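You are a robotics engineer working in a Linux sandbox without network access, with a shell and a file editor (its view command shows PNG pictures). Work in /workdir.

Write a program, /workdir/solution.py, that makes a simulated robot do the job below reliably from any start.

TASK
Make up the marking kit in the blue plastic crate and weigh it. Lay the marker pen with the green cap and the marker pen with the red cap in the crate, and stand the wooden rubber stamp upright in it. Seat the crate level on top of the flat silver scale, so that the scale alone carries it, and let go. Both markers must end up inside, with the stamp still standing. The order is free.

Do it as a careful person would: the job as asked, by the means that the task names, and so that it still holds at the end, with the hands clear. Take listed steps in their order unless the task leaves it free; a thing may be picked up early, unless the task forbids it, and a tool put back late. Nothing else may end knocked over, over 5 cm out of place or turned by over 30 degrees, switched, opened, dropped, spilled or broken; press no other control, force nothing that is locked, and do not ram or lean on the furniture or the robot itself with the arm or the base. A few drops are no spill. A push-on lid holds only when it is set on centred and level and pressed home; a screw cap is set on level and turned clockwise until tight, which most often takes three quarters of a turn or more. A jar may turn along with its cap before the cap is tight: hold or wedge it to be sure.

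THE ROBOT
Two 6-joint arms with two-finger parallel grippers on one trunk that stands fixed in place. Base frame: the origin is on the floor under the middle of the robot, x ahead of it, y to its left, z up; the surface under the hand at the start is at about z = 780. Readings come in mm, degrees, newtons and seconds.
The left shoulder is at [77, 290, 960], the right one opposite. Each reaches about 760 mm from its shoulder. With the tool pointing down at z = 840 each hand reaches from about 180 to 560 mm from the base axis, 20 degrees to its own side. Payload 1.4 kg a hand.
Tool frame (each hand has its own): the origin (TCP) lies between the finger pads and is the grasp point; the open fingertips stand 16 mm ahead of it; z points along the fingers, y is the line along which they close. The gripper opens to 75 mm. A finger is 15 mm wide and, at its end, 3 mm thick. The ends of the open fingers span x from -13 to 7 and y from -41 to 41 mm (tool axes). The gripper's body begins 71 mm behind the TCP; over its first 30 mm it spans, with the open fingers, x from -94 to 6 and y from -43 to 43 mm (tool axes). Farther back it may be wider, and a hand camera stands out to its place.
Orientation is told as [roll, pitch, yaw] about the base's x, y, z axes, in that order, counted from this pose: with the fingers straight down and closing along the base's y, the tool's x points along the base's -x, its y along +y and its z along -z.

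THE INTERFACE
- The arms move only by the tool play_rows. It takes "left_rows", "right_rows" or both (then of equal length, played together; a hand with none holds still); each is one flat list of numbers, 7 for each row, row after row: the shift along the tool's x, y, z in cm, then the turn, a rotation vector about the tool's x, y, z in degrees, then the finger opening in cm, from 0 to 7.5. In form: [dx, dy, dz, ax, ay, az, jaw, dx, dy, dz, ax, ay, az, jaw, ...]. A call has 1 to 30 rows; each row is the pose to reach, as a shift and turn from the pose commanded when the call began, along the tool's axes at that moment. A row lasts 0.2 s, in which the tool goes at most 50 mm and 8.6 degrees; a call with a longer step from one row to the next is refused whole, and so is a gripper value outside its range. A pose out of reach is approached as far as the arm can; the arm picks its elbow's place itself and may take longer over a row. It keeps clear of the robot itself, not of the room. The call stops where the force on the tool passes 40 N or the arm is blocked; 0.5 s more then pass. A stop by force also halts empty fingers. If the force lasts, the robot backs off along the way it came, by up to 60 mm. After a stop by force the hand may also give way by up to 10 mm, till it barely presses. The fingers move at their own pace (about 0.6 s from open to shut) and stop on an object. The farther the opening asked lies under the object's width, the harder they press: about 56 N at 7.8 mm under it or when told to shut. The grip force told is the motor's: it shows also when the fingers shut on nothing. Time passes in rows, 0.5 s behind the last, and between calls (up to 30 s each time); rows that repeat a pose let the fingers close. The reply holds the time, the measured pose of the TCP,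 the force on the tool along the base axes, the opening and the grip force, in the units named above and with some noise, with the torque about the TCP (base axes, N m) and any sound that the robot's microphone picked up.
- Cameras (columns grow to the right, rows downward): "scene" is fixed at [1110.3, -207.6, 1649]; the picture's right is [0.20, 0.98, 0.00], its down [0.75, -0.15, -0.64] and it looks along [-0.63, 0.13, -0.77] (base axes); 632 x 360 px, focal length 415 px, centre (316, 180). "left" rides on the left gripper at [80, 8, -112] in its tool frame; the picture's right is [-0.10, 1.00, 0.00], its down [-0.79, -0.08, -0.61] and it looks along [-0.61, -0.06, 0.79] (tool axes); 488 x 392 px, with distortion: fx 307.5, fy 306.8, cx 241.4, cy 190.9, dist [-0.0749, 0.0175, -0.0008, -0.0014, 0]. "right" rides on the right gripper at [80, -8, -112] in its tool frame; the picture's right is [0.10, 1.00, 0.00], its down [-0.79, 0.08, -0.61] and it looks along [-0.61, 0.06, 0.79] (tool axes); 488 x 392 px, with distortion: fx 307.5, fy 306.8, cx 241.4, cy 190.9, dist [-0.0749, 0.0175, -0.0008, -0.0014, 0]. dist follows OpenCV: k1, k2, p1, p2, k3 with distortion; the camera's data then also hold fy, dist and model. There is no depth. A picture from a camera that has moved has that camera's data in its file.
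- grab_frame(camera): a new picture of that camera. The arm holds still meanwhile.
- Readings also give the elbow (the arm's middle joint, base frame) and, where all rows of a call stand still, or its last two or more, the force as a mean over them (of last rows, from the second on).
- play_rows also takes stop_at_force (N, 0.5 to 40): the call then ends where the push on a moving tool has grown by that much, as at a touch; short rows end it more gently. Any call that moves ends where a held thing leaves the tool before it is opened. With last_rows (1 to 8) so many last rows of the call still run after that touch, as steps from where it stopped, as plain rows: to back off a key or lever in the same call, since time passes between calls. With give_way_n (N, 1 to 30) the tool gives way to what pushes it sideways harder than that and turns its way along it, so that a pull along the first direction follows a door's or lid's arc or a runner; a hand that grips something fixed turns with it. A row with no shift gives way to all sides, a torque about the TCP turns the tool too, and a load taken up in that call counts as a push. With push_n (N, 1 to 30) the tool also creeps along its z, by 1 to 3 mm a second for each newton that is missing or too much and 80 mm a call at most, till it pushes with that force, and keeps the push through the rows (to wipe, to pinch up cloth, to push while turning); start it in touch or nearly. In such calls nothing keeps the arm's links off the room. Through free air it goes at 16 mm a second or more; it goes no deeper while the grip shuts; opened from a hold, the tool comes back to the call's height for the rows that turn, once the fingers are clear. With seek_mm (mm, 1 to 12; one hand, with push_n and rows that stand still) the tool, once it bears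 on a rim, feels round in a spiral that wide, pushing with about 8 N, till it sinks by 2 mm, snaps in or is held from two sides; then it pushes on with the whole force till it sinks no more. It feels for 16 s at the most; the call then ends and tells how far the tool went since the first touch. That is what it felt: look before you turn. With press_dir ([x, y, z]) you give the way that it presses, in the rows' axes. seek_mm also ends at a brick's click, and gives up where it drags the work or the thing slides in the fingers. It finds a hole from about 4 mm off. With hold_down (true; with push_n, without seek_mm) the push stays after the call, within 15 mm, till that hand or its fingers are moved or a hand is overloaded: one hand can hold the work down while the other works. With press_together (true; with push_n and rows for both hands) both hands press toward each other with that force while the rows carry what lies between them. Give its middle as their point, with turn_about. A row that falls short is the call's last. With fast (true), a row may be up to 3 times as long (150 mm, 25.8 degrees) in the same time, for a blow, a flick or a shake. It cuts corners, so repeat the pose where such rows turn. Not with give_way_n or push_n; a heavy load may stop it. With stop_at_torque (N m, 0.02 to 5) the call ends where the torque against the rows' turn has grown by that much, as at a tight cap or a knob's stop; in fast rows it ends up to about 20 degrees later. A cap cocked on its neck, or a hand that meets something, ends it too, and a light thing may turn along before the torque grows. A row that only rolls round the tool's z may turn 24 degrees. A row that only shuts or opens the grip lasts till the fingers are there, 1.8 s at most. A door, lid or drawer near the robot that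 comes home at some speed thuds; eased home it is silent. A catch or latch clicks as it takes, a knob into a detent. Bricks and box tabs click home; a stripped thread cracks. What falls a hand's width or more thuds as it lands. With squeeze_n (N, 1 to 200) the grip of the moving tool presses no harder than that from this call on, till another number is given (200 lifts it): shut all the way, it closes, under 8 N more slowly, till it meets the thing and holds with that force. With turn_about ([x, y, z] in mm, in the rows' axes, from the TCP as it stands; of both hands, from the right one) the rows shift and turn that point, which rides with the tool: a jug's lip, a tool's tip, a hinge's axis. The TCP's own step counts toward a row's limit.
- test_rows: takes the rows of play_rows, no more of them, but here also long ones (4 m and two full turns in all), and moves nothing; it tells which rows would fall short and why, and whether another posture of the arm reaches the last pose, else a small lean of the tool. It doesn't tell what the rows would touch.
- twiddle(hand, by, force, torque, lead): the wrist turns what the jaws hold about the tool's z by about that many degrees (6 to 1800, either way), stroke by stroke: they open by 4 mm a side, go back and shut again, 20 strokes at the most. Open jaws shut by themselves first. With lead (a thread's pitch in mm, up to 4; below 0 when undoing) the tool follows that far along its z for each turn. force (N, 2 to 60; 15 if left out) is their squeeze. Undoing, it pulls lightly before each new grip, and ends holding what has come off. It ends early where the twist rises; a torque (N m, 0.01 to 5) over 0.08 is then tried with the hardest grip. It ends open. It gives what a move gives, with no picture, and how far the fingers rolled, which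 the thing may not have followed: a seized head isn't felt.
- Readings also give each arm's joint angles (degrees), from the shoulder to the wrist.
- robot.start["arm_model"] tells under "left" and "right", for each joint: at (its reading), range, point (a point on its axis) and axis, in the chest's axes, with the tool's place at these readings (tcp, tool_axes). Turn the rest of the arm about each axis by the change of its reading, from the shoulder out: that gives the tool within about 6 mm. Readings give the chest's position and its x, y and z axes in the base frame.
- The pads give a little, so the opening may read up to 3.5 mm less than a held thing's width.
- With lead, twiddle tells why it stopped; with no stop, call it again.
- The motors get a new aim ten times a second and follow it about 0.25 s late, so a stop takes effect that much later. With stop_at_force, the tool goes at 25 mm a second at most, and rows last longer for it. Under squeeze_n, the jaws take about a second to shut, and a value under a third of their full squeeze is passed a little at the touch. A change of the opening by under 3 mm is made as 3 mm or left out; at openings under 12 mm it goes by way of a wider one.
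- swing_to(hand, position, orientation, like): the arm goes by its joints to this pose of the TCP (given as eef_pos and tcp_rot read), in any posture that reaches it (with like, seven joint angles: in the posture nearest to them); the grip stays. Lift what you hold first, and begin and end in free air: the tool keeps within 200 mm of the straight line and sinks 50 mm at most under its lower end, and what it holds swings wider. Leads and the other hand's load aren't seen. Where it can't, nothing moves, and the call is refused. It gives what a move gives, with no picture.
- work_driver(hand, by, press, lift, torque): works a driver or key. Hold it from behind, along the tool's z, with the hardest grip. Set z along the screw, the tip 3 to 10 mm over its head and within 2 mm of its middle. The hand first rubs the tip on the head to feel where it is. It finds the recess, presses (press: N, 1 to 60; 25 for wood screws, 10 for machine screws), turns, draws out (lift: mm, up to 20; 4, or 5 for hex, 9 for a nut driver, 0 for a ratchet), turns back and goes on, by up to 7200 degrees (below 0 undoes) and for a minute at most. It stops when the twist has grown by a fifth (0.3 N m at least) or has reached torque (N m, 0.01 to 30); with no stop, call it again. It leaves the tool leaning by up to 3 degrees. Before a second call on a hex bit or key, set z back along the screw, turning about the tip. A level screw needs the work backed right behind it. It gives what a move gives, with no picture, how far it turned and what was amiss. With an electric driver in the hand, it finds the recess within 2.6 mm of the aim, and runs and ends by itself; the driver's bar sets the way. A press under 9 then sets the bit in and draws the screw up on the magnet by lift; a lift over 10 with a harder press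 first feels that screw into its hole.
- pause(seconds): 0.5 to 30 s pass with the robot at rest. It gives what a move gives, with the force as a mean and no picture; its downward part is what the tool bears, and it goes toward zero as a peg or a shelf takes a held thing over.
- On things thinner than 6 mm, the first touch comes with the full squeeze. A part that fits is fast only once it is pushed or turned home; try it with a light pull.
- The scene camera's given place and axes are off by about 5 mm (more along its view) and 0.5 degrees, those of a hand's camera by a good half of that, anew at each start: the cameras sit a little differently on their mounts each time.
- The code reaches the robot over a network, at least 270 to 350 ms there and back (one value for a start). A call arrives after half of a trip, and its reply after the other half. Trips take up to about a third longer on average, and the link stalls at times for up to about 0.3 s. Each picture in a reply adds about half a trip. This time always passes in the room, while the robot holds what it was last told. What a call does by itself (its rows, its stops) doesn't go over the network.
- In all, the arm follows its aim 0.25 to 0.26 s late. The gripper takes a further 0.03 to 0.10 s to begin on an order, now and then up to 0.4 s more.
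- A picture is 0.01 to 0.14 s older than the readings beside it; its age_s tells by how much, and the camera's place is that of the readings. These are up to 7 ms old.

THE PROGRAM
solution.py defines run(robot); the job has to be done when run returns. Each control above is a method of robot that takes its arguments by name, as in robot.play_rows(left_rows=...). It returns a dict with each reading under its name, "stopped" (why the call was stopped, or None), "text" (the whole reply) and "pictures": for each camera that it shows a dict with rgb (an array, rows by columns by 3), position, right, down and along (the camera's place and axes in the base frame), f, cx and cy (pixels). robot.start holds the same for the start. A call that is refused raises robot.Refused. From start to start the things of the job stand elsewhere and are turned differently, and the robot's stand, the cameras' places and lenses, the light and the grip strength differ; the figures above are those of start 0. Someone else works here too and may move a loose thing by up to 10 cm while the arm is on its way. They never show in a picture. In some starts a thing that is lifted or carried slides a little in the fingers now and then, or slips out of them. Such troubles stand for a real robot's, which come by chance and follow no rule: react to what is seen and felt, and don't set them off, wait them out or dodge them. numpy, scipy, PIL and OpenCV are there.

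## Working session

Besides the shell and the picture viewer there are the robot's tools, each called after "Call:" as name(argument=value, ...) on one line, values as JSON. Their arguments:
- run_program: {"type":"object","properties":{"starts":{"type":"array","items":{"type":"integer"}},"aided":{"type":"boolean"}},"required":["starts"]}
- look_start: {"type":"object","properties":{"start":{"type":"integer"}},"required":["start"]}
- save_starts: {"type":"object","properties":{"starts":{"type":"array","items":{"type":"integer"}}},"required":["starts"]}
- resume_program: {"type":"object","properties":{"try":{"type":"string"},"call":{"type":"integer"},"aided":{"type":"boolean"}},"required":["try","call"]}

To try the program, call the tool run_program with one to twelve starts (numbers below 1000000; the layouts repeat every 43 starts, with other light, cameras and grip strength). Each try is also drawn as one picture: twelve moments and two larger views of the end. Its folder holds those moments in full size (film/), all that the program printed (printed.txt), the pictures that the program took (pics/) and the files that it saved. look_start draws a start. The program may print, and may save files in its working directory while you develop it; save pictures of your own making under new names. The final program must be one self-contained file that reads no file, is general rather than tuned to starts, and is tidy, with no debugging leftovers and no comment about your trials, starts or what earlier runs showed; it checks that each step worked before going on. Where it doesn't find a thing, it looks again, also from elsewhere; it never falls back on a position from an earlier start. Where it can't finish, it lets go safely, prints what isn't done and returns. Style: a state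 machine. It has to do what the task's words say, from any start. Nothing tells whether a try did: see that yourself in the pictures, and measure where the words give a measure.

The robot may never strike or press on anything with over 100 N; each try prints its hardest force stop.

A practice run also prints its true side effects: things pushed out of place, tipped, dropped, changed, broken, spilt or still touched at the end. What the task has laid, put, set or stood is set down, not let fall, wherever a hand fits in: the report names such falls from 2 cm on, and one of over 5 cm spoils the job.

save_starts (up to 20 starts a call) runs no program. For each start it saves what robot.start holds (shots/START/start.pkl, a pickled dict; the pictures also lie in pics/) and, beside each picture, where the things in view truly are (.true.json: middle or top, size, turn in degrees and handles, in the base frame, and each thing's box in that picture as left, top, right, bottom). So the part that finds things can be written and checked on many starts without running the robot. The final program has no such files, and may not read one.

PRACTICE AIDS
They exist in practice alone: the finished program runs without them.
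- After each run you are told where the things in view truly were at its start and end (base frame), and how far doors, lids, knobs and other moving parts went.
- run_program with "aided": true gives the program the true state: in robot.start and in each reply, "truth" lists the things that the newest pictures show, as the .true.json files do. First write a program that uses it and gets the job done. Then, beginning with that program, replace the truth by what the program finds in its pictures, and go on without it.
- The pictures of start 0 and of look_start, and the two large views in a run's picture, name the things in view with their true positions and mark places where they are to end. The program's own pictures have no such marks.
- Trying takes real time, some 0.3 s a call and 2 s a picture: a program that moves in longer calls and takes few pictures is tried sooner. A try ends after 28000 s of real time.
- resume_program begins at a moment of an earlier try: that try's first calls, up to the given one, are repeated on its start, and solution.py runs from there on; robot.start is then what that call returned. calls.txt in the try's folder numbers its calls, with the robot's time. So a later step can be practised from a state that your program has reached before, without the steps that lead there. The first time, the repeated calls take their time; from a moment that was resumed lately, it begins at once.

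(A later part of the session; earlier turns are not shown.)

View /workdir/dev/m0.png

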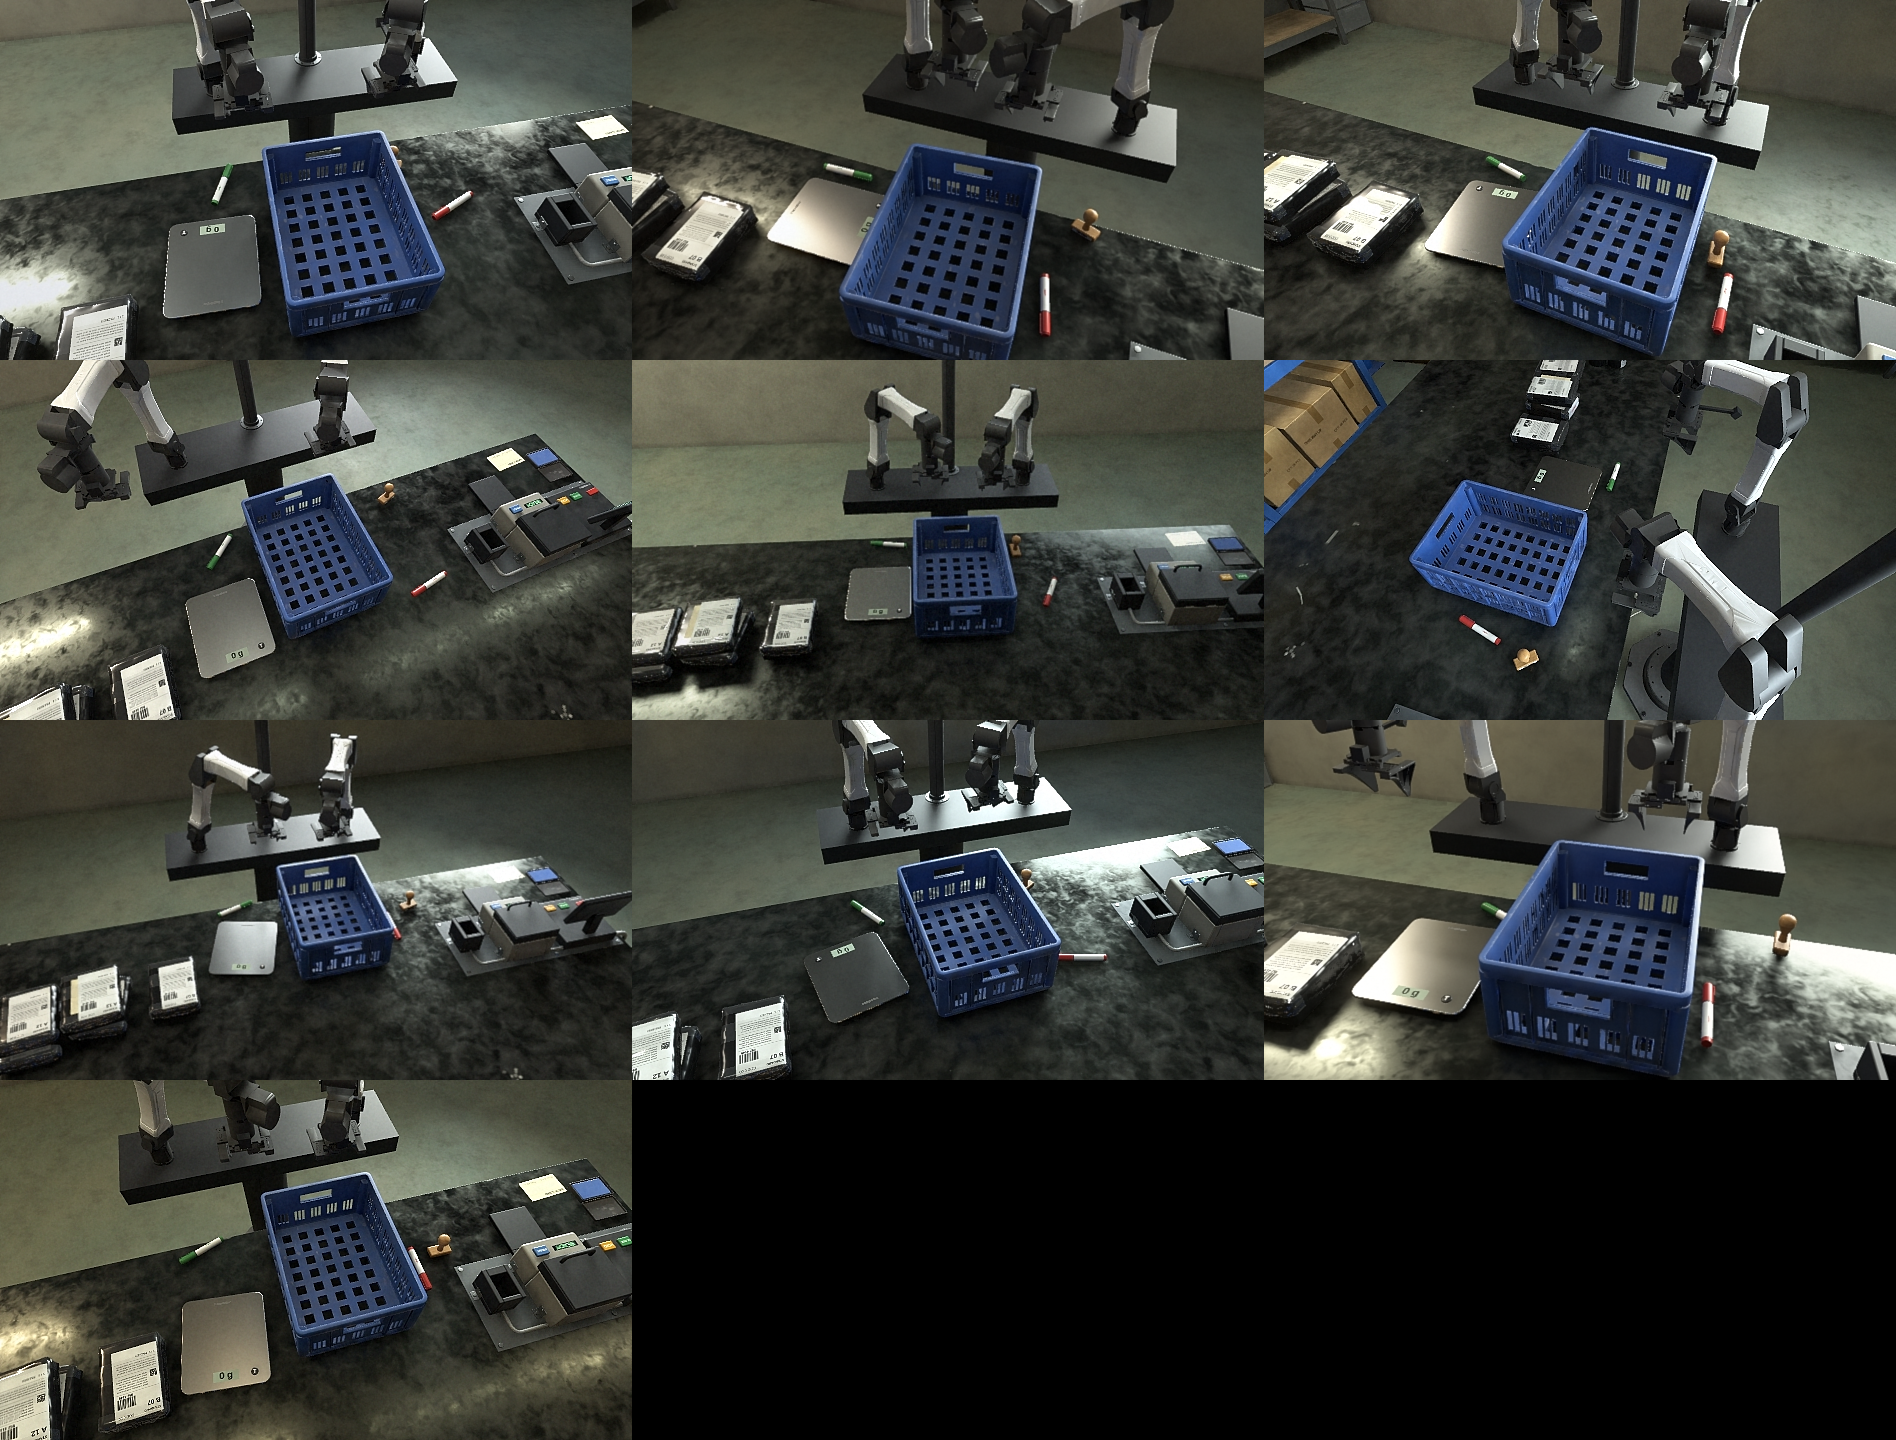

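View /workdir/dev/m1.png

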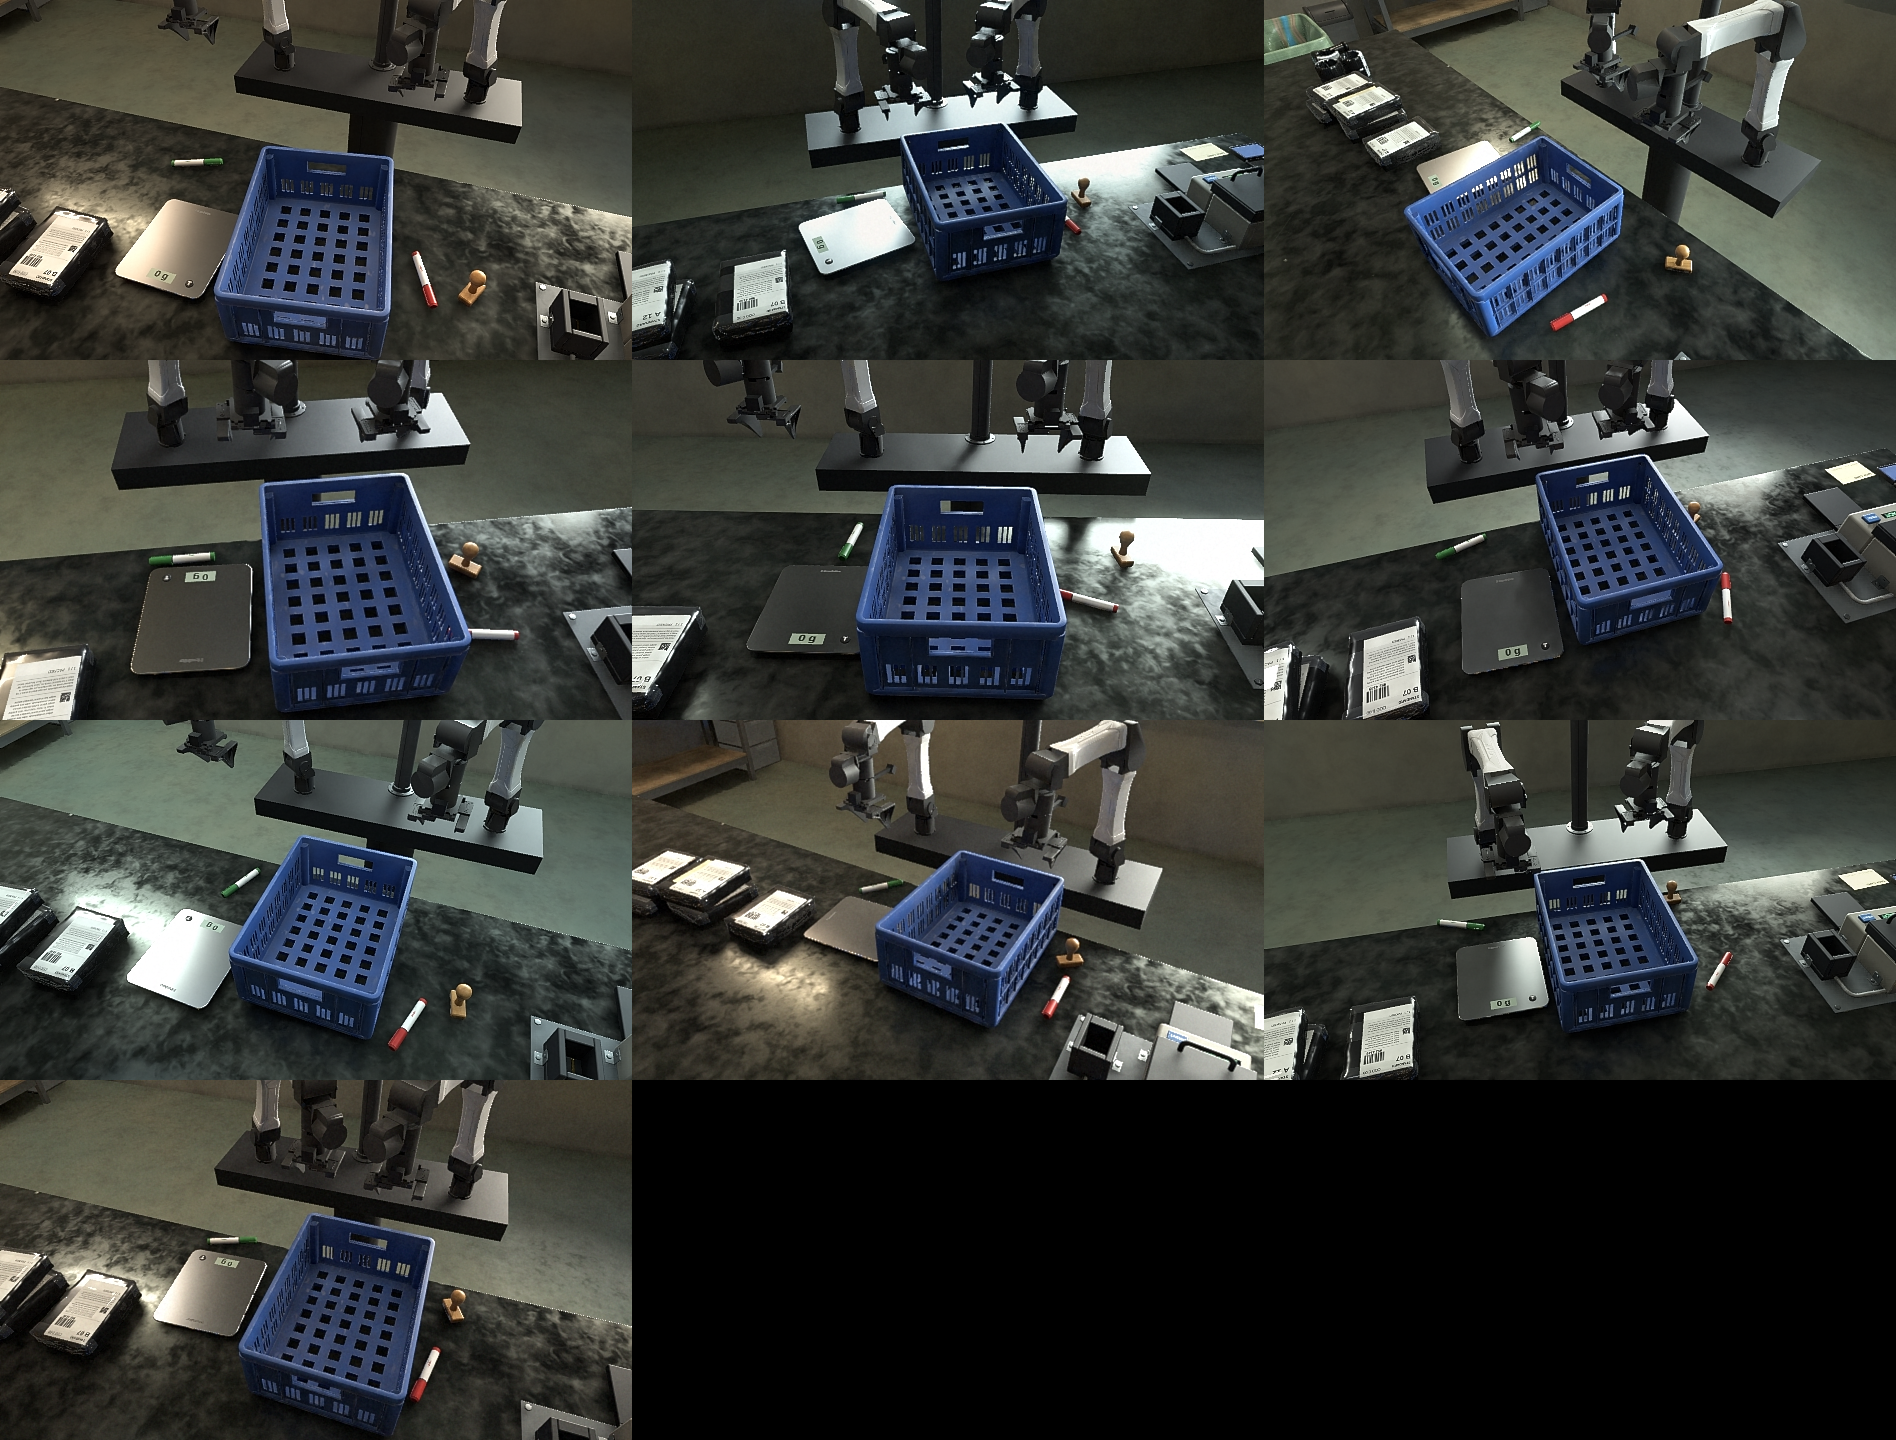

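View /workdir/dev/m2.png

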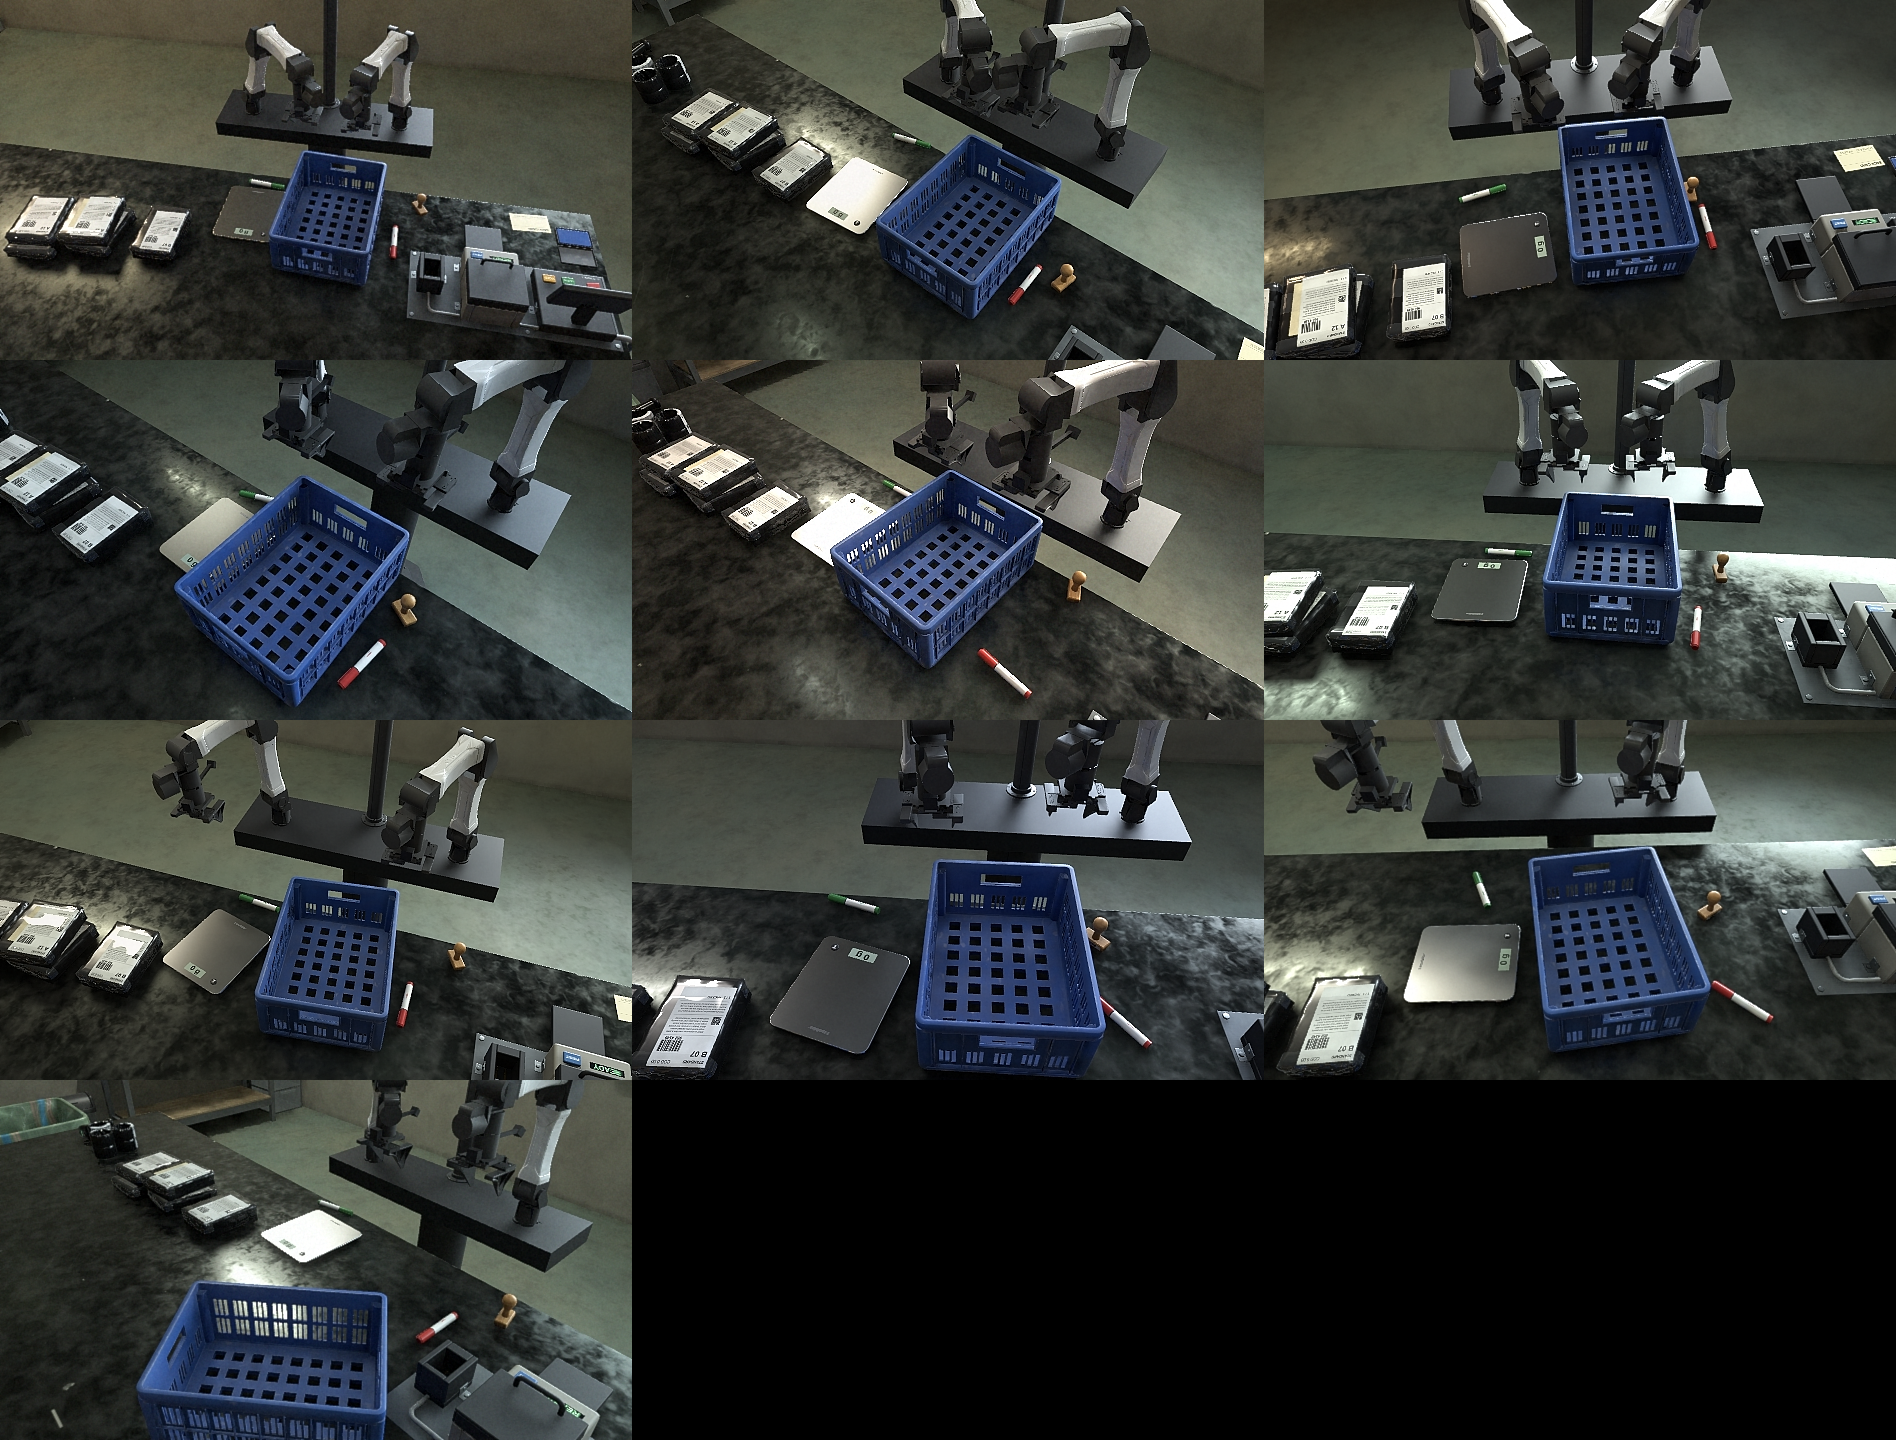

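```bash
cd /workdir; cat > dev/kin.py <<'E'
import numpy as np,pickle
from scipy.spatial.transform import Rotation as Ro
def rot(ax,a):
    x,y,z=ax;c,s=np.cos(a),np.sin(a);C=1-c
    return np.array([[c+x*x*C,x*y*C-z*s,x*z*C+y*s],[y*x*C+z*s,c+y*y*C,y*z*C-x*s],[z*x*C-y*s,z*y*C+x*s,c+z*z*C]])
J=[0,1,3,4,5,6]
class Arm:
    def __init__(s,start,side):
        m=start['arm_model'][side];c=np.array(start['chest position'])
        s.at=np.radians(np.array(m['at'])[J]);s.rng=np.radians(np.array(m['range'])[J])
        s.pt=np.array(m['point'])[J]+c;s.ax=np.array(m['axis'])[J];s.ax/=np.linalg.norm(s.ax,axis=1)[:,None]
        s.tcp=np.array(m['tcp'])+c;s.R=np.array(m['tool_axes']).T
    def fk(s,q):
        R=np.eye(3);t=np.zeros(3);P=[];A=[]
        for i in range(6):
            P.append(R@s.pt[i]+t);A.append(R@s.ax[i])
            Q=rot(s.ax[i],q[i]-s.at[i]);t=R@(s.pt[i]-Q@s.pt[i])+t;R=R@Q
        return R@s.tcp+t,R@s.R,np.array(P),np.array(A)
if __name__=='__main__':
    np.set_printoptions(precision=3,suppress=True)
    for i in [0,3,10]:
      st=pickle.load(open(f'shots/{i}/start.pkl','rb'))
      for side in['left','right']:
        a=Arm(st,side);p,R,P,A=a.fk(np.radians([0,0,90,0,90,0]));print(i,side,p,'\n',R,'\n',np.c_[P,A])
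    # check
    s0=pickle.load(open(f'shots/0/start.pkl','rb'))
    for i in range(1,8):
      st=pickle.load(open(f'shots/{i}/start.pkl','rb'))
      for side in['left','right']:
        p,R,_,_=Arm(s0,side).fk(np.radians(np.array(st[side+'_joint angles'])[J]));print(p-st[side+'_eef_pos'],st[side+'_joint angles'],st[side+'_tcp_rot'])
E
python3 dev/kin.py
python3 -c "
from PIL import Image
im=Image.new('RGB',(1900,1100))
im.paste(Image.open('shots/8/pics/000_scene.png').crop((190,0,560,360)).resize((1110,1080),Image.LANCZOS),(0,0))
im.paste(Image.open('shots/12/pics/000_scene.png').crop((290,0,550,180)).resize((780,540),Image.LANCZOS),(1110,0))
im.paste(Image.open('shots/5/pics/000_scene.png').crop((290,0,550,300)).resize((485,560),Image.LANCZOS),(1110,540))
im.save('dev/v.png')"
```

```text
0 left [ 565.305  299.917 1239.915] 
 [[ 0. -0.  1.]
 [ 0.  1.  0.]
 [-1.  0.  0.]] 
 [[  60.     299.9    919.1      0.       0.      -1.   ]
 [  79.962  299.878  960.       0.       1.       0.   ]
 [  79.988  299.927 1223.994    0.       1.       0.   ]
 [ 325.004  299.914 1283.976    0.       1.       0.   ]
 [ 399.002  299.921 1323.433    0.       0.       1.   ]
 [ 434.306  299.914 1283.928   -1.      -0.      -0.   ]]
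0 right [ 565.314 -300.068 1240.009] 
 [[ 0. -0.  1.]
 [ 0.  1.  0.]
 [-1.  0.  0.]] 
 [[  60.    -300.1    919.1      0.       0.       1.   ]
 [  79.985 -300.111  960.      -0.       1.       0.   ]
 [  80.021 -300.05  1224.011   -0.       1.      -0.   ]
 [ 325.058 -300.094 1283.991   -0.       1.      -0.   ]
 [ 399.069 -300.042 1323.463    0.       0.      -1.   ]
 [ 434.359 -300.078 1283.952    1.       0.       0.   ]]
3 left [ 565.224  299.897 1239.816] 
 [[ 0.  0.  1.]
 [ 0.  1. -0.]
 [-1.  0.  0.]] 
 [[  59.9    299.9    918.9      0.       0.      -1.   ]
 [  79.9    299.851  959.8      0.       1.       0.   ]
 [  79.826  299.874 1223.826    0.       1.       0.   ]
 [ 324.902  299.892 1283.842    0.       1.      -0.   ]
 [ 398.954  299.875 1323.287   -0.       0.       1.   ]
 [ 434.204  299.895 1283.863   -1.       0.      -0.   ]]
3 right [ 565.195 -300.119 1239.794] 
 [[-0. -0.  1.]
 [ 0.  1.  0.]
 [-1. -0. -0.]] 
 [[  59.9   -300.1    918.9      0.       0.       1.   ]
 [  79.934 -300.081  959.8      0.       1.       0.   ]
 [  79.871 -300.062 1223.754    0.       1.       0.   ]
 [ 324.916 -300.022 1283.784    0.       1.       0.   ]
 [ 398.875 -300.057 1323.248   -0.       0.      -1.   ]
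 [ 434.22  -300.082 1283.801    1.       0.      -0.   ]]
10 left [ 565.311  299.867 1239.971] 
 [[ 0.  0.  1.]
 [ 0.  1.  0.]
 [-1.  0.  0.]] 
 [[  60.     299.9    919.       0.       0.      -1.   ]
 [  80.008  299.851  959.9     -0.       1.       0.   ]
 [  79.955  299.833 1223.919   -0.       1.      -0.   ]
 [ 324.963  299.833 1283.952   -0.       1.      -0.   ]
 [ 399.006  299.914 1323.421   -0.      -0.       1.   ]
 [ 434.266  299.881 1283.946   -1.      -0.      -0.   ]]
10 right [ 565.264 -300.112 1239.923] 
 [[ 0.  0.  1.]
 [-0.  1. -0.]
 [-1. -0.  0.]] 
 [[  60.    -300.1    919.       0.       0.       1.   ]
 [  79.997 -300.101  959.9     -0.       1.       0.   ]
 [  80.016 -300.074 1223.865   -0.       1.       0.   ]
 [ 324.993 -300.1   1283.938   -0.       1.      -0.   ]
 [ 398.966 -300.07  1323.472    0.       0.      -1.   ]
 [ 434.296 -300.027 1283.958    1.      -0.       0.   ]]
[ 0.066  0.359 -0.3  ] [42.6, 14.1, 0.0, 84.2, 81.5, 90.4, 42.4] [0.1, -0.4, -0.2]
[ 0.145  0.115 -0.172] [39.0, 6.9, 0.0, 86.4, 86.7, 90.4, 38.8] [-0.3, -0.2, 0.2]
[-0.499  0.024 -0.126] [7.9, 2.2, 0.0, 98.1, 79.7, 90.3, 7.8] [0.3, -0.1, -0.1]
[-0.086 -0.045  0.132] [47.1, 23.6, 0.0, 71.4, 84.7, 89.6, 47.0] [0.5, 0.1, 0.2]
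[-0.266  0.246 -0.018] [28.2, 10.6, 0.0, 88.5, 80.7, 90.4, 28.1] [0.2, -0.4, -0.1]
[0.125 0.035 0.073] [-32.0, 5.6, 0.0, 94.0, 80.2, 90.8, -31.6] [-0.8, 0.2, -0.4]
[-0.206 -0.148  0.011] [29.5, 13.0, 0.0, 85.6, 81.3, 90.3, 29.3] [0.2, -0.2, -0.1]
[ 0.035 -0.089 -0.156] [41.1, 10.8, 0.0, 88.4, 80.6, 89.7, 41.0] [0.3, 0.0, 0.1]
[ 0.113  0.033 -0.482] [44.1, 17.1, 0.0, 80.3, 82.3, 90.3, 43.8] [0.0, -0.5, -0.3]
[0.196 0.159 0.183] [-38.3, 4.3, 0.0, 96.1, 79.3, 90.4, -38.2] [-0.4, 0.0, -0.1]
[-0.084  0.292  0.084] [26.8, 8.2, 0.0, 91.2, 80.2, 89.7, 26.7] [-0.5, -0.2, -0.2]
[0.224 0.03  0.064] [43.9, 16.7, 0.0, 80.9, 82.2, 89.6, 43.8] [0.4, 0.1, 0.1]
[-0.07  -0.094  0.185] [44.8, 18.5, 0.0, 78.0, 82.7, 90.0, 44.6] [-0.5, -0.6, -0.3]
[-0.253  0.147  0.267] [13.6, 9.6, 0.0, 89.6, 80.4, 89.6, 13.5] [0.5, -0.3, 0.0]
```

View /workdir/dev/v.png

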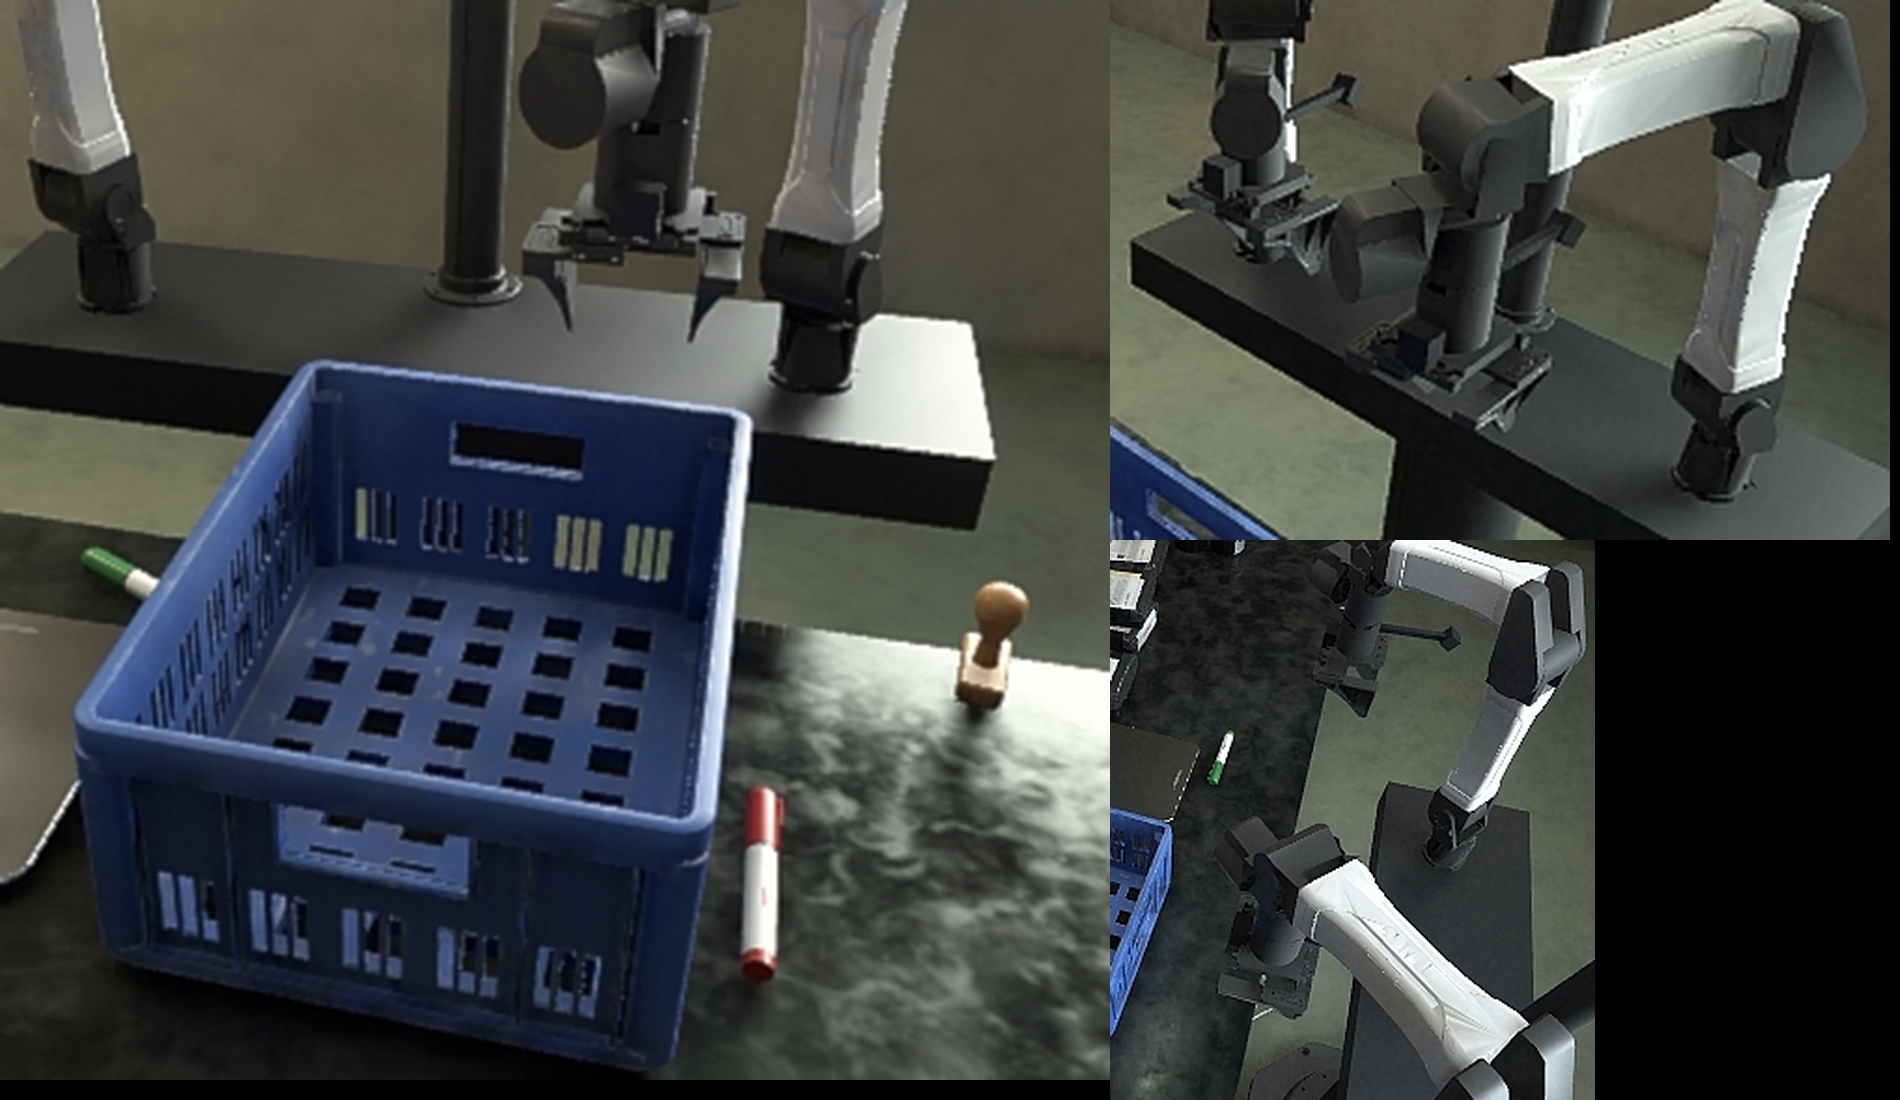

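```bash
cd /workdir; cat > dev/lib0.py <<'E'
import numpy as np, pickle, cv2
from scipy.spatial.transform import Rotation as Rot
np.set_printoptions(precision=1,suppress=True,linewidth=200)
SIDE={'left':1,'right':-1}
R0=np.diag([-1.,1,-1])
L1,L2,A2=264.,float(np.hypot(245,60)),float(np.arctan2(60,245))
LO=np.radians([-140,-88,14,-88,2,-118]);HI=np.radians([140,118,175,88,178,118])
def rpy(r): return Rot.from_euler('xyz',r,degrees=True).as_matrix()@R0
def torpy(R): return Rot.from_matrix(R@R0.T).as_euler('xyz',degrees=True)
def fk(side,q):
    q=np.asarray(q,float);a,b,c,d,e,f=np.moveaxis(q,-1,0)
    o=np.zeros_like(a)
    r=np.stack([np.cos(a),np.sin(a),o],-1);n=np.stack([-np.sin(a),np.cos(a),o],-1);up=np.array([0,0,1.])
    di=lambda t: r*np.cos(t)[...,None]-up*np.sin(t)[...,None]
    S=np.array([60,300*SIDE[side],960.])+20*r
    E=S+L1*di(b-np.pi/2);t=b+c-np.pi/2
    W=E+L2*di(t-A2);u=di(t+d);v=di(t+d+np.pi/2)
    K=W+74*u
    z=u*np.sin(e)[...,None]+n*np.cos(e)[...,None];y0=np.cross(z,v)
    x=v*np.cos(f)[...,None]+y0*np.sin(f)[...,None];y=np.cross(z,x)
    return K+166.3*z+44*x,np.stack([x,y,z],-1)
def ik(side,p,R):
    x,z=R[...,0],R[...,2]
    K=p-166.3*z-44*x-np.array([60,300*SIDE[side],960.])
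    a=np.arctan2(K[...,1],K[...,0]);o=np.zeros_like(a)
    r=np.stack([np.cos(a),np.sin(a),o],-1);n=np.stack([-np.sin(a),np.cos(a),o],-1);up=np.array([0,0,1.])
    e=np.arccos(np.clip((z*n).sum(-1),-1,1));t=np.arctan2(-z[...,2],(z*r).sum(-1))
    h=(K*r).sum(-1)-20-74*np.cos(t);w=K[...,2]+74*np.sin(t);D=np.hypot(h,w)
    g=np.arccos(np.clip((D*D-L1*L1-L2*L2)/(2*L1*L2),-1,1))
    b=np.arctan2(h,w)-np.arctan2(L2*np.sin(g),L1+L2*np.cos(g));c=g+A2
    d=t-(b+c-np.pi/2)
    v=-r*np.sin(t)[...,None]-up*np.cos(t)[...,None];y0=np.cross(z,v)
    f=np.arctan2((x*y0).sum(-1),(x*v).sum(-1))
    q=np.stack([a,b,c,d,e,f],-1)
    return q,(D<L1+L2)&(q>LO).all(-1)&(q<HI).all(-1)
class Bot:
    def __init__(s,robot):
        s.r=robot;s.last=dict(robot.start);s.jaw={'left':75,'right':75};s.truth={}
        s.note(robot.start);s.n=0
    def note(s,o):
        for t in o.get('truth',[]) or []:
            k=t['name']
            if k=='marker pen':k='red' if t['centre'][1]>0 else 'green'
            s.truth[k]=t
        s.last.update(o)
    def pose(s,side): return np.array(s.last[side+'_eef_pos'],float),rpy(s.last[side+'_tcp_rot'])
    def show(s,side,tag=''):
        l=s.last;print(tag,side,'t',l['clock'],'p',l[side+'_eef_pos'],l[side+'_tcp_rot'],'F',l[side+'_ft_force'],l[side+'_torque'],'w',l[side+'_gripper_width'],l[side+'_grip_force'],'q',l[side+'_joint angles'],l.get('stopped'))
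    def play(s,paths,**kw):
        n=len(next(iter(paths.values())))
        ref={k:s.pose(k) for k in paths}
        for i in range(0,n,30):
            a={}
            for k,P in paths.items():
                p0,R=ref[k];rows=[]
                for p,Q in P[i:i+30]:
                    rows+=[*(R.T@(p-p0)/10),*Rot.from_matrix(R.T@Q).as_rotvec(degrees=True),s.jaw[k]/10]
                a[k+'_rows']=[float(v) for v in rows];ref[k]=P[min(i+30,n)-1]
            o=s.r.play_rows(**a,**kw);s.note(o)
            if o['stopped']:print('STOP',o['stopped']);break
        return o
    def linepath(s,side,p,R,n=None,step=30,turn=7):
        p0,Ra=s.pose(side);p=np.array(p,float);R=Ra if R is None else R
        rv=Rot.from_matrix(Ra.T@R).as_rotvec()
        n=n or max(1,int(np.ceil(max(np.linalg.norm(p-p0)/step,np.degrees(np.linalg.norm(rv))/turn))))
        return [(p0+(p-p0)*t,Ra@Rot.from_rotvec(rv*t).as_matrix()) for t in np.arange(1,n+1)/n]
    def line(s,side,p,R=None,step=30,**kw):
        return s.play({side:s.linepath(side,p,R,step=step)},**kw)
    def joint(s,side,p,R):
        q0,_=ik(side,*s.pose(side));q1,ok=ik(side,np.array(p,float),R)
        if not ok:print('unreachable',p,torpy(R),np.degrees(q1))
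        for n in range(1,200):
            P,Q=fk(side,q0+(q1-q0)*(np.arange(n+1)/n)[:,None])
            if np.linalg.norm(np.diff(P,axis=0),axis=1).max()<35 and np.degrees((Rot.from_matrix(Q[:-1]).inv()*Rot.from_matrix(Q[1:])).magnitude()).max()<7.5:break
        return s.play({side:list(zip(P[1:],Q[1:]))})
    def grip(s,sides,w,n=4,**kw):
        for k in sides:s.jaw[k]=w
        return s.play({k:[s.pose(k)]*n for k in sides},**kw)
    def look(s,cam):
        o=s.r.grab_frame(camera=cam);s.note(o);return o
E
cat > dev/t.py <<'E'
exec(open('dev/lib0.py').read())
for i in range(4):
    st=pickle.load(open(f'shots/{i}/start.pkl','rb'))
    for side in SIDE:
        p=np.array(st[side+'_eef_pos']);R=rpy(st[side+'_tcp_rot']);q,ok=ik(side,p,R);print(np.degrees(q),ok,st[side+'_joint angles'],fk(side,q)[0]-p,abs(fk(side,q)[1]-R).max())
E
python3 dev/t.py
cat > dev/e1.py <<'E'
def run(robot):
    b=Bot(robot);print(robot.start.keys());print(b.truth)
    c=np.array(b.truth['plastic crate']['centre'])
    b.line('left',[250,350,1000]);b.show('left')
    print(b.last.keys(), b.last['text'])
    R=rpy([0,0,-90+0])
    for yaw in(-90,90):print(yaw,np.degrees(ik('right',np.array([c[0]-192,c[1],1000]),rpy([0,0,yaw]))[0]))
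    R=rpy([0,0,90])
    b.joint('right',[c[0]-192,c[1],1000],R);b.show('right');b.line('right',[c[0]-192,c[1],1000],R);b.show('right')
    b.look('right');b.look('scene')
    b.line('right',[c[0]-192,c[1],900],R,step=15,stop_at_force=15);b.show('right')
    b.look('right');b.look('scene')
    b.grip(['right'],0,6);b.show('right')
    b.look('right');b.look('scene');print(b.truth['plastic crate'])
    for k in range(5):
        p,R=b.pose('right');b.line('right',p+[0,0,20],step=5);b.show('right');o=b.look('scene');print(b.truth['plastic crate'])
    b.note(robot.pause(seconds=2));b.show('right');b.look('right');b.look('scene');print(b.truth['plastic crate'])
    p,R=b.pose('right');b.line('right',p-[0,0,100],step=5);b.show('right')
    b.grip(['right'],75);b.line('right',p);b.look('scene')
E
cat dev/lib0.py dev/e1.py > solution.py
```

```text
[-31.   15.9  81.9  81.8  90.2 -31. ] True [31.0, 15.9, 0.0, 81.8, 81.9, 89.8, 31.0] [ 0.  0. -0.] 1.3183898417423734e-16
[13.9 10.3 88.9 80.6 89.6 13.9] True [13.9, 10.4, 0.0, 88.9, 80.6, 89.6, 13.9] [-0.  0. -0.] 3.3306690738754696e-16
[-42.6  14.1  84.1  81.5  89.7 -42.4] True [42.6, 14.1, 0.0, 84.2, 81.5, 90.4, 42.4] [ 0.  0. -0.] 1.227316859253591e-16
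[39.   6.9 86.4 86.8 90.4 38.8] True [39.0, 6.9, 0.0, 86.4, 86.7, 90.4, 38.8] [-0.  0.  0.] 2.220446049250313e-16
[-7.9  2.2 98.  79.7 89.7 -7.8] True [7.9, 2.2, 0.0, 98.1, 79.7, 90.3, 7.8] [ 0.  0. -0.] 3.204901621867151e-16
[47.1 23.6 71.4 84.7 89.6 46.9] True [47.1, 23.6, 0.0, 71.4, 84.7, 89.6, 47.0] [0. 0. 0.] 2.439454888092385e-16
[-28.2  10.6  88.5  80.6  89.6 -28.1] True [28.2, 10.6, 0.0, 88.5, 80.7, 90.4, 28.1] [-0.  0.  0.] 1.960237527853792e-16
[-32.    5.6  94.   80.1  90.8 -31.6] True [-32.0, 5.6, 0.0, 94.0, 80.2, 90.8, -31.6] [0. 0. 0.] 2.185751579730777e-16
```

Call:
run_program(starts=[0], aided=true)

```text
start 0: the program ran to its end; ended at 40 s after 28 calls; force stops 0; side effects: route crate is still touched; picture: runs/003_start0/film.png
truly, at the start (base frame, mm): marker pen middle [373.0, -314.0, 789.0], turned 159.0 degrees; route crate top [616.0, -50.0, 792.0], turned 0.0 degrees; marker pen middle [564.0, 260.0, 789.0], turned -67.0 degrees; rubber stamp middle [397.0, 147.0, 819.0], turned -112.0 degrees; plastic crate middle [616.0, -50.0, 865.0], turned 0.0 degrees; kitchen scale middle [610.0, -350.0, 789.0], turned -92.0 degrees; kitchen scale tare button middle [517.0, -414.0, 799.0], slid to -0.0 (shut 0.0, open 2.0)
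truly, at the end (base frame, mm): marker pen middle [373.0, -314.0, 789.0], turned 159.0 degrees; route crate top [649.0, -52.0, 792.0], turned 2.0 degrees; marker pen middle [564.0, 260.0, 789.0], turned -67.0 degrees; rubber stamp middle [397.0, 147.0, 819.0], turned -112.0 degrees; plastic crate middle [649.0, -52.0, 865.0], turned 2.0 degrees; kitchen scale middle [610.0, -350.0, 789.0], turned -92.0 degrees; kitchen scale tare button middle [517.0, -414.0, 799.0], slid to -0.0 (shut 0.0, open 2.0)
truly, parts that move: kitchen scale tare button slides from 0 (shut) to 2 (open) mm: -0 at the start, -0 to -0 on the way, -0 at the end
ic crate', 'centre': [614.0, -49.0, 865.0], 'size': [400.0, 300.0, 170.0], 'yaw': -1.0, 'tilt': 0, 'foot_top_z': [780.0, 950.0], 'handles': [[419.0, -47.0, 935.0], [809.0, -51.0, 935.0]]}
 right t 18.0 p [394.2, -117.0, 970.7] [-1.5, 5.1, 69.1] F [2.0, 0.4, 0.3] [-0.04, -0.05, 0.0] w 0.0 43.3 q [34.3, 37.2, 0.0, 58.4, 87.8, 94.2, -34.7] None
{'name': 'plastic crate', 'centre': [614.0, -49.0, 865.0], 'size': [400.0, 300.0, 170.0], 'yaw': -1.0, 'tilt': 0, 'foot_top_z': [780.0, 950.0], 'handles': [[419.0, -47.0, 935.0], [809.0, -51.0, 935.0]]}
 right t 19.9 p [394.0, -117.0, 970.9] [-1.5, 5.2, 69.0] F [1.0, 1.0, -0.5] [-0.03, -0.02, -0.03] w 0.0 42.7 q [34.3, 37.2, 0.0, 58.4, 87.8, 94.2, -34.6] None
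{'name': 'plastic crate', 'centre': [614.0, -49.0, 865.0], 'size': [400.0, 300.0, 170.0], 'yaw': -1.0, 'tilt': 0, 'foot_top_z': [780.0, 950.0], 'handles': [[419.0, -47.0, 935.0], [809.0, -51.0, 935.0]]}
 right t 21.7 p [392.7, -116.9, 972.5] [-1.3, 4.8, 69.2] F [2.6, 0.6, 0.5] [0.0, -0.05, -0.02] w 0.0 43.6 q [34.3, 36.8, 0.0, 58.6, 87.9, 93.8, -34.8] None
{'name': 'plastic crate', 'centre': [614.0, -49.0, 865.0], 'size': [400.0, 300.0, 170.0], 'yaw': -1.0, 'tilt': 0, 'foot_top_z': [780.0, 950.0], 'handles': [[419.0, -47.0, 935.0], [809.0, -51.0, 935.0]]}
 right t 23.3 p [392.2, -116.3, 973.4] [-1.4, 4.8, 69.1] F [3.1, 1.7, 0.2] [-0.01, -0.01, 0.02] w 0.0 43.4 q [34.4, 36.7, 0.0, 58.6, 87.9, 93.9, -34.7] None
{'name': 'plastic crate', 'centre': [614.0, -49.0, 865.0], 'size': [400.0, 300.0, 170.0], 'yaw': -1.0, 'tilt': 0, 'foot_top_z': [780.0, 950.0], 'handles': [[419.0, -47.0, 935.0], [809.0, -51.0, 935.0]]}
 right t 25.1 p [391.2, -116.4, 979.3] [-1.9, 4.0, 69.3] F [4.4, 2.4, 0.9] [0.0, 0.03, 0.0] w 0.0 42.5 q [34.5, 35.5, 0.0, 59.0, 87.8, 93.9, -34.8] None
{'name': 'plastic crate', 'centre': [614.0, -49.0, 865.0], 'size': [400.0, 300.0, 170.0], 'yaw': -1.0, 'tilt': 0, 'foot_top_z': [780.0, 950.0], 'handles': [[419.0, -47.0, 935.0], [809.0, -51.0, 935.0]]}
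 right t 28.6 p [391.0, -116.4, 979.4] [-1.9, 4.0, 69.3] F [4.1, 1.9, 1.4] [0.01, -0.02, 0.0] w 0.0 43.0 q [34.5, 35.4, 0.0, 59.0, 87.8, 93.9, -34.8] None
{'name': 'plastic crate', 'centre': [614.0, -49.0, 865.0], 'size': [400.0, 300.0, 170.0], 'yaw': -1.0, 'tilt': 0, 'foot_top_z': [780.0, 950.0], 'handles': [[419.0, -47.0, 935.0], [809.0, -51.0, 935.0]]}
 right t 34.6 p [384.3, -117.7, 918.5] [-2.5, 2.6, 69.4] F [-0.3, -0.2, 17.2] [0.76, -0.53, 0.2] w 0.0 43.5 q [34.8, 31.7, 0.0, 78.5, 70.5, 93.6, -34.6] None
```

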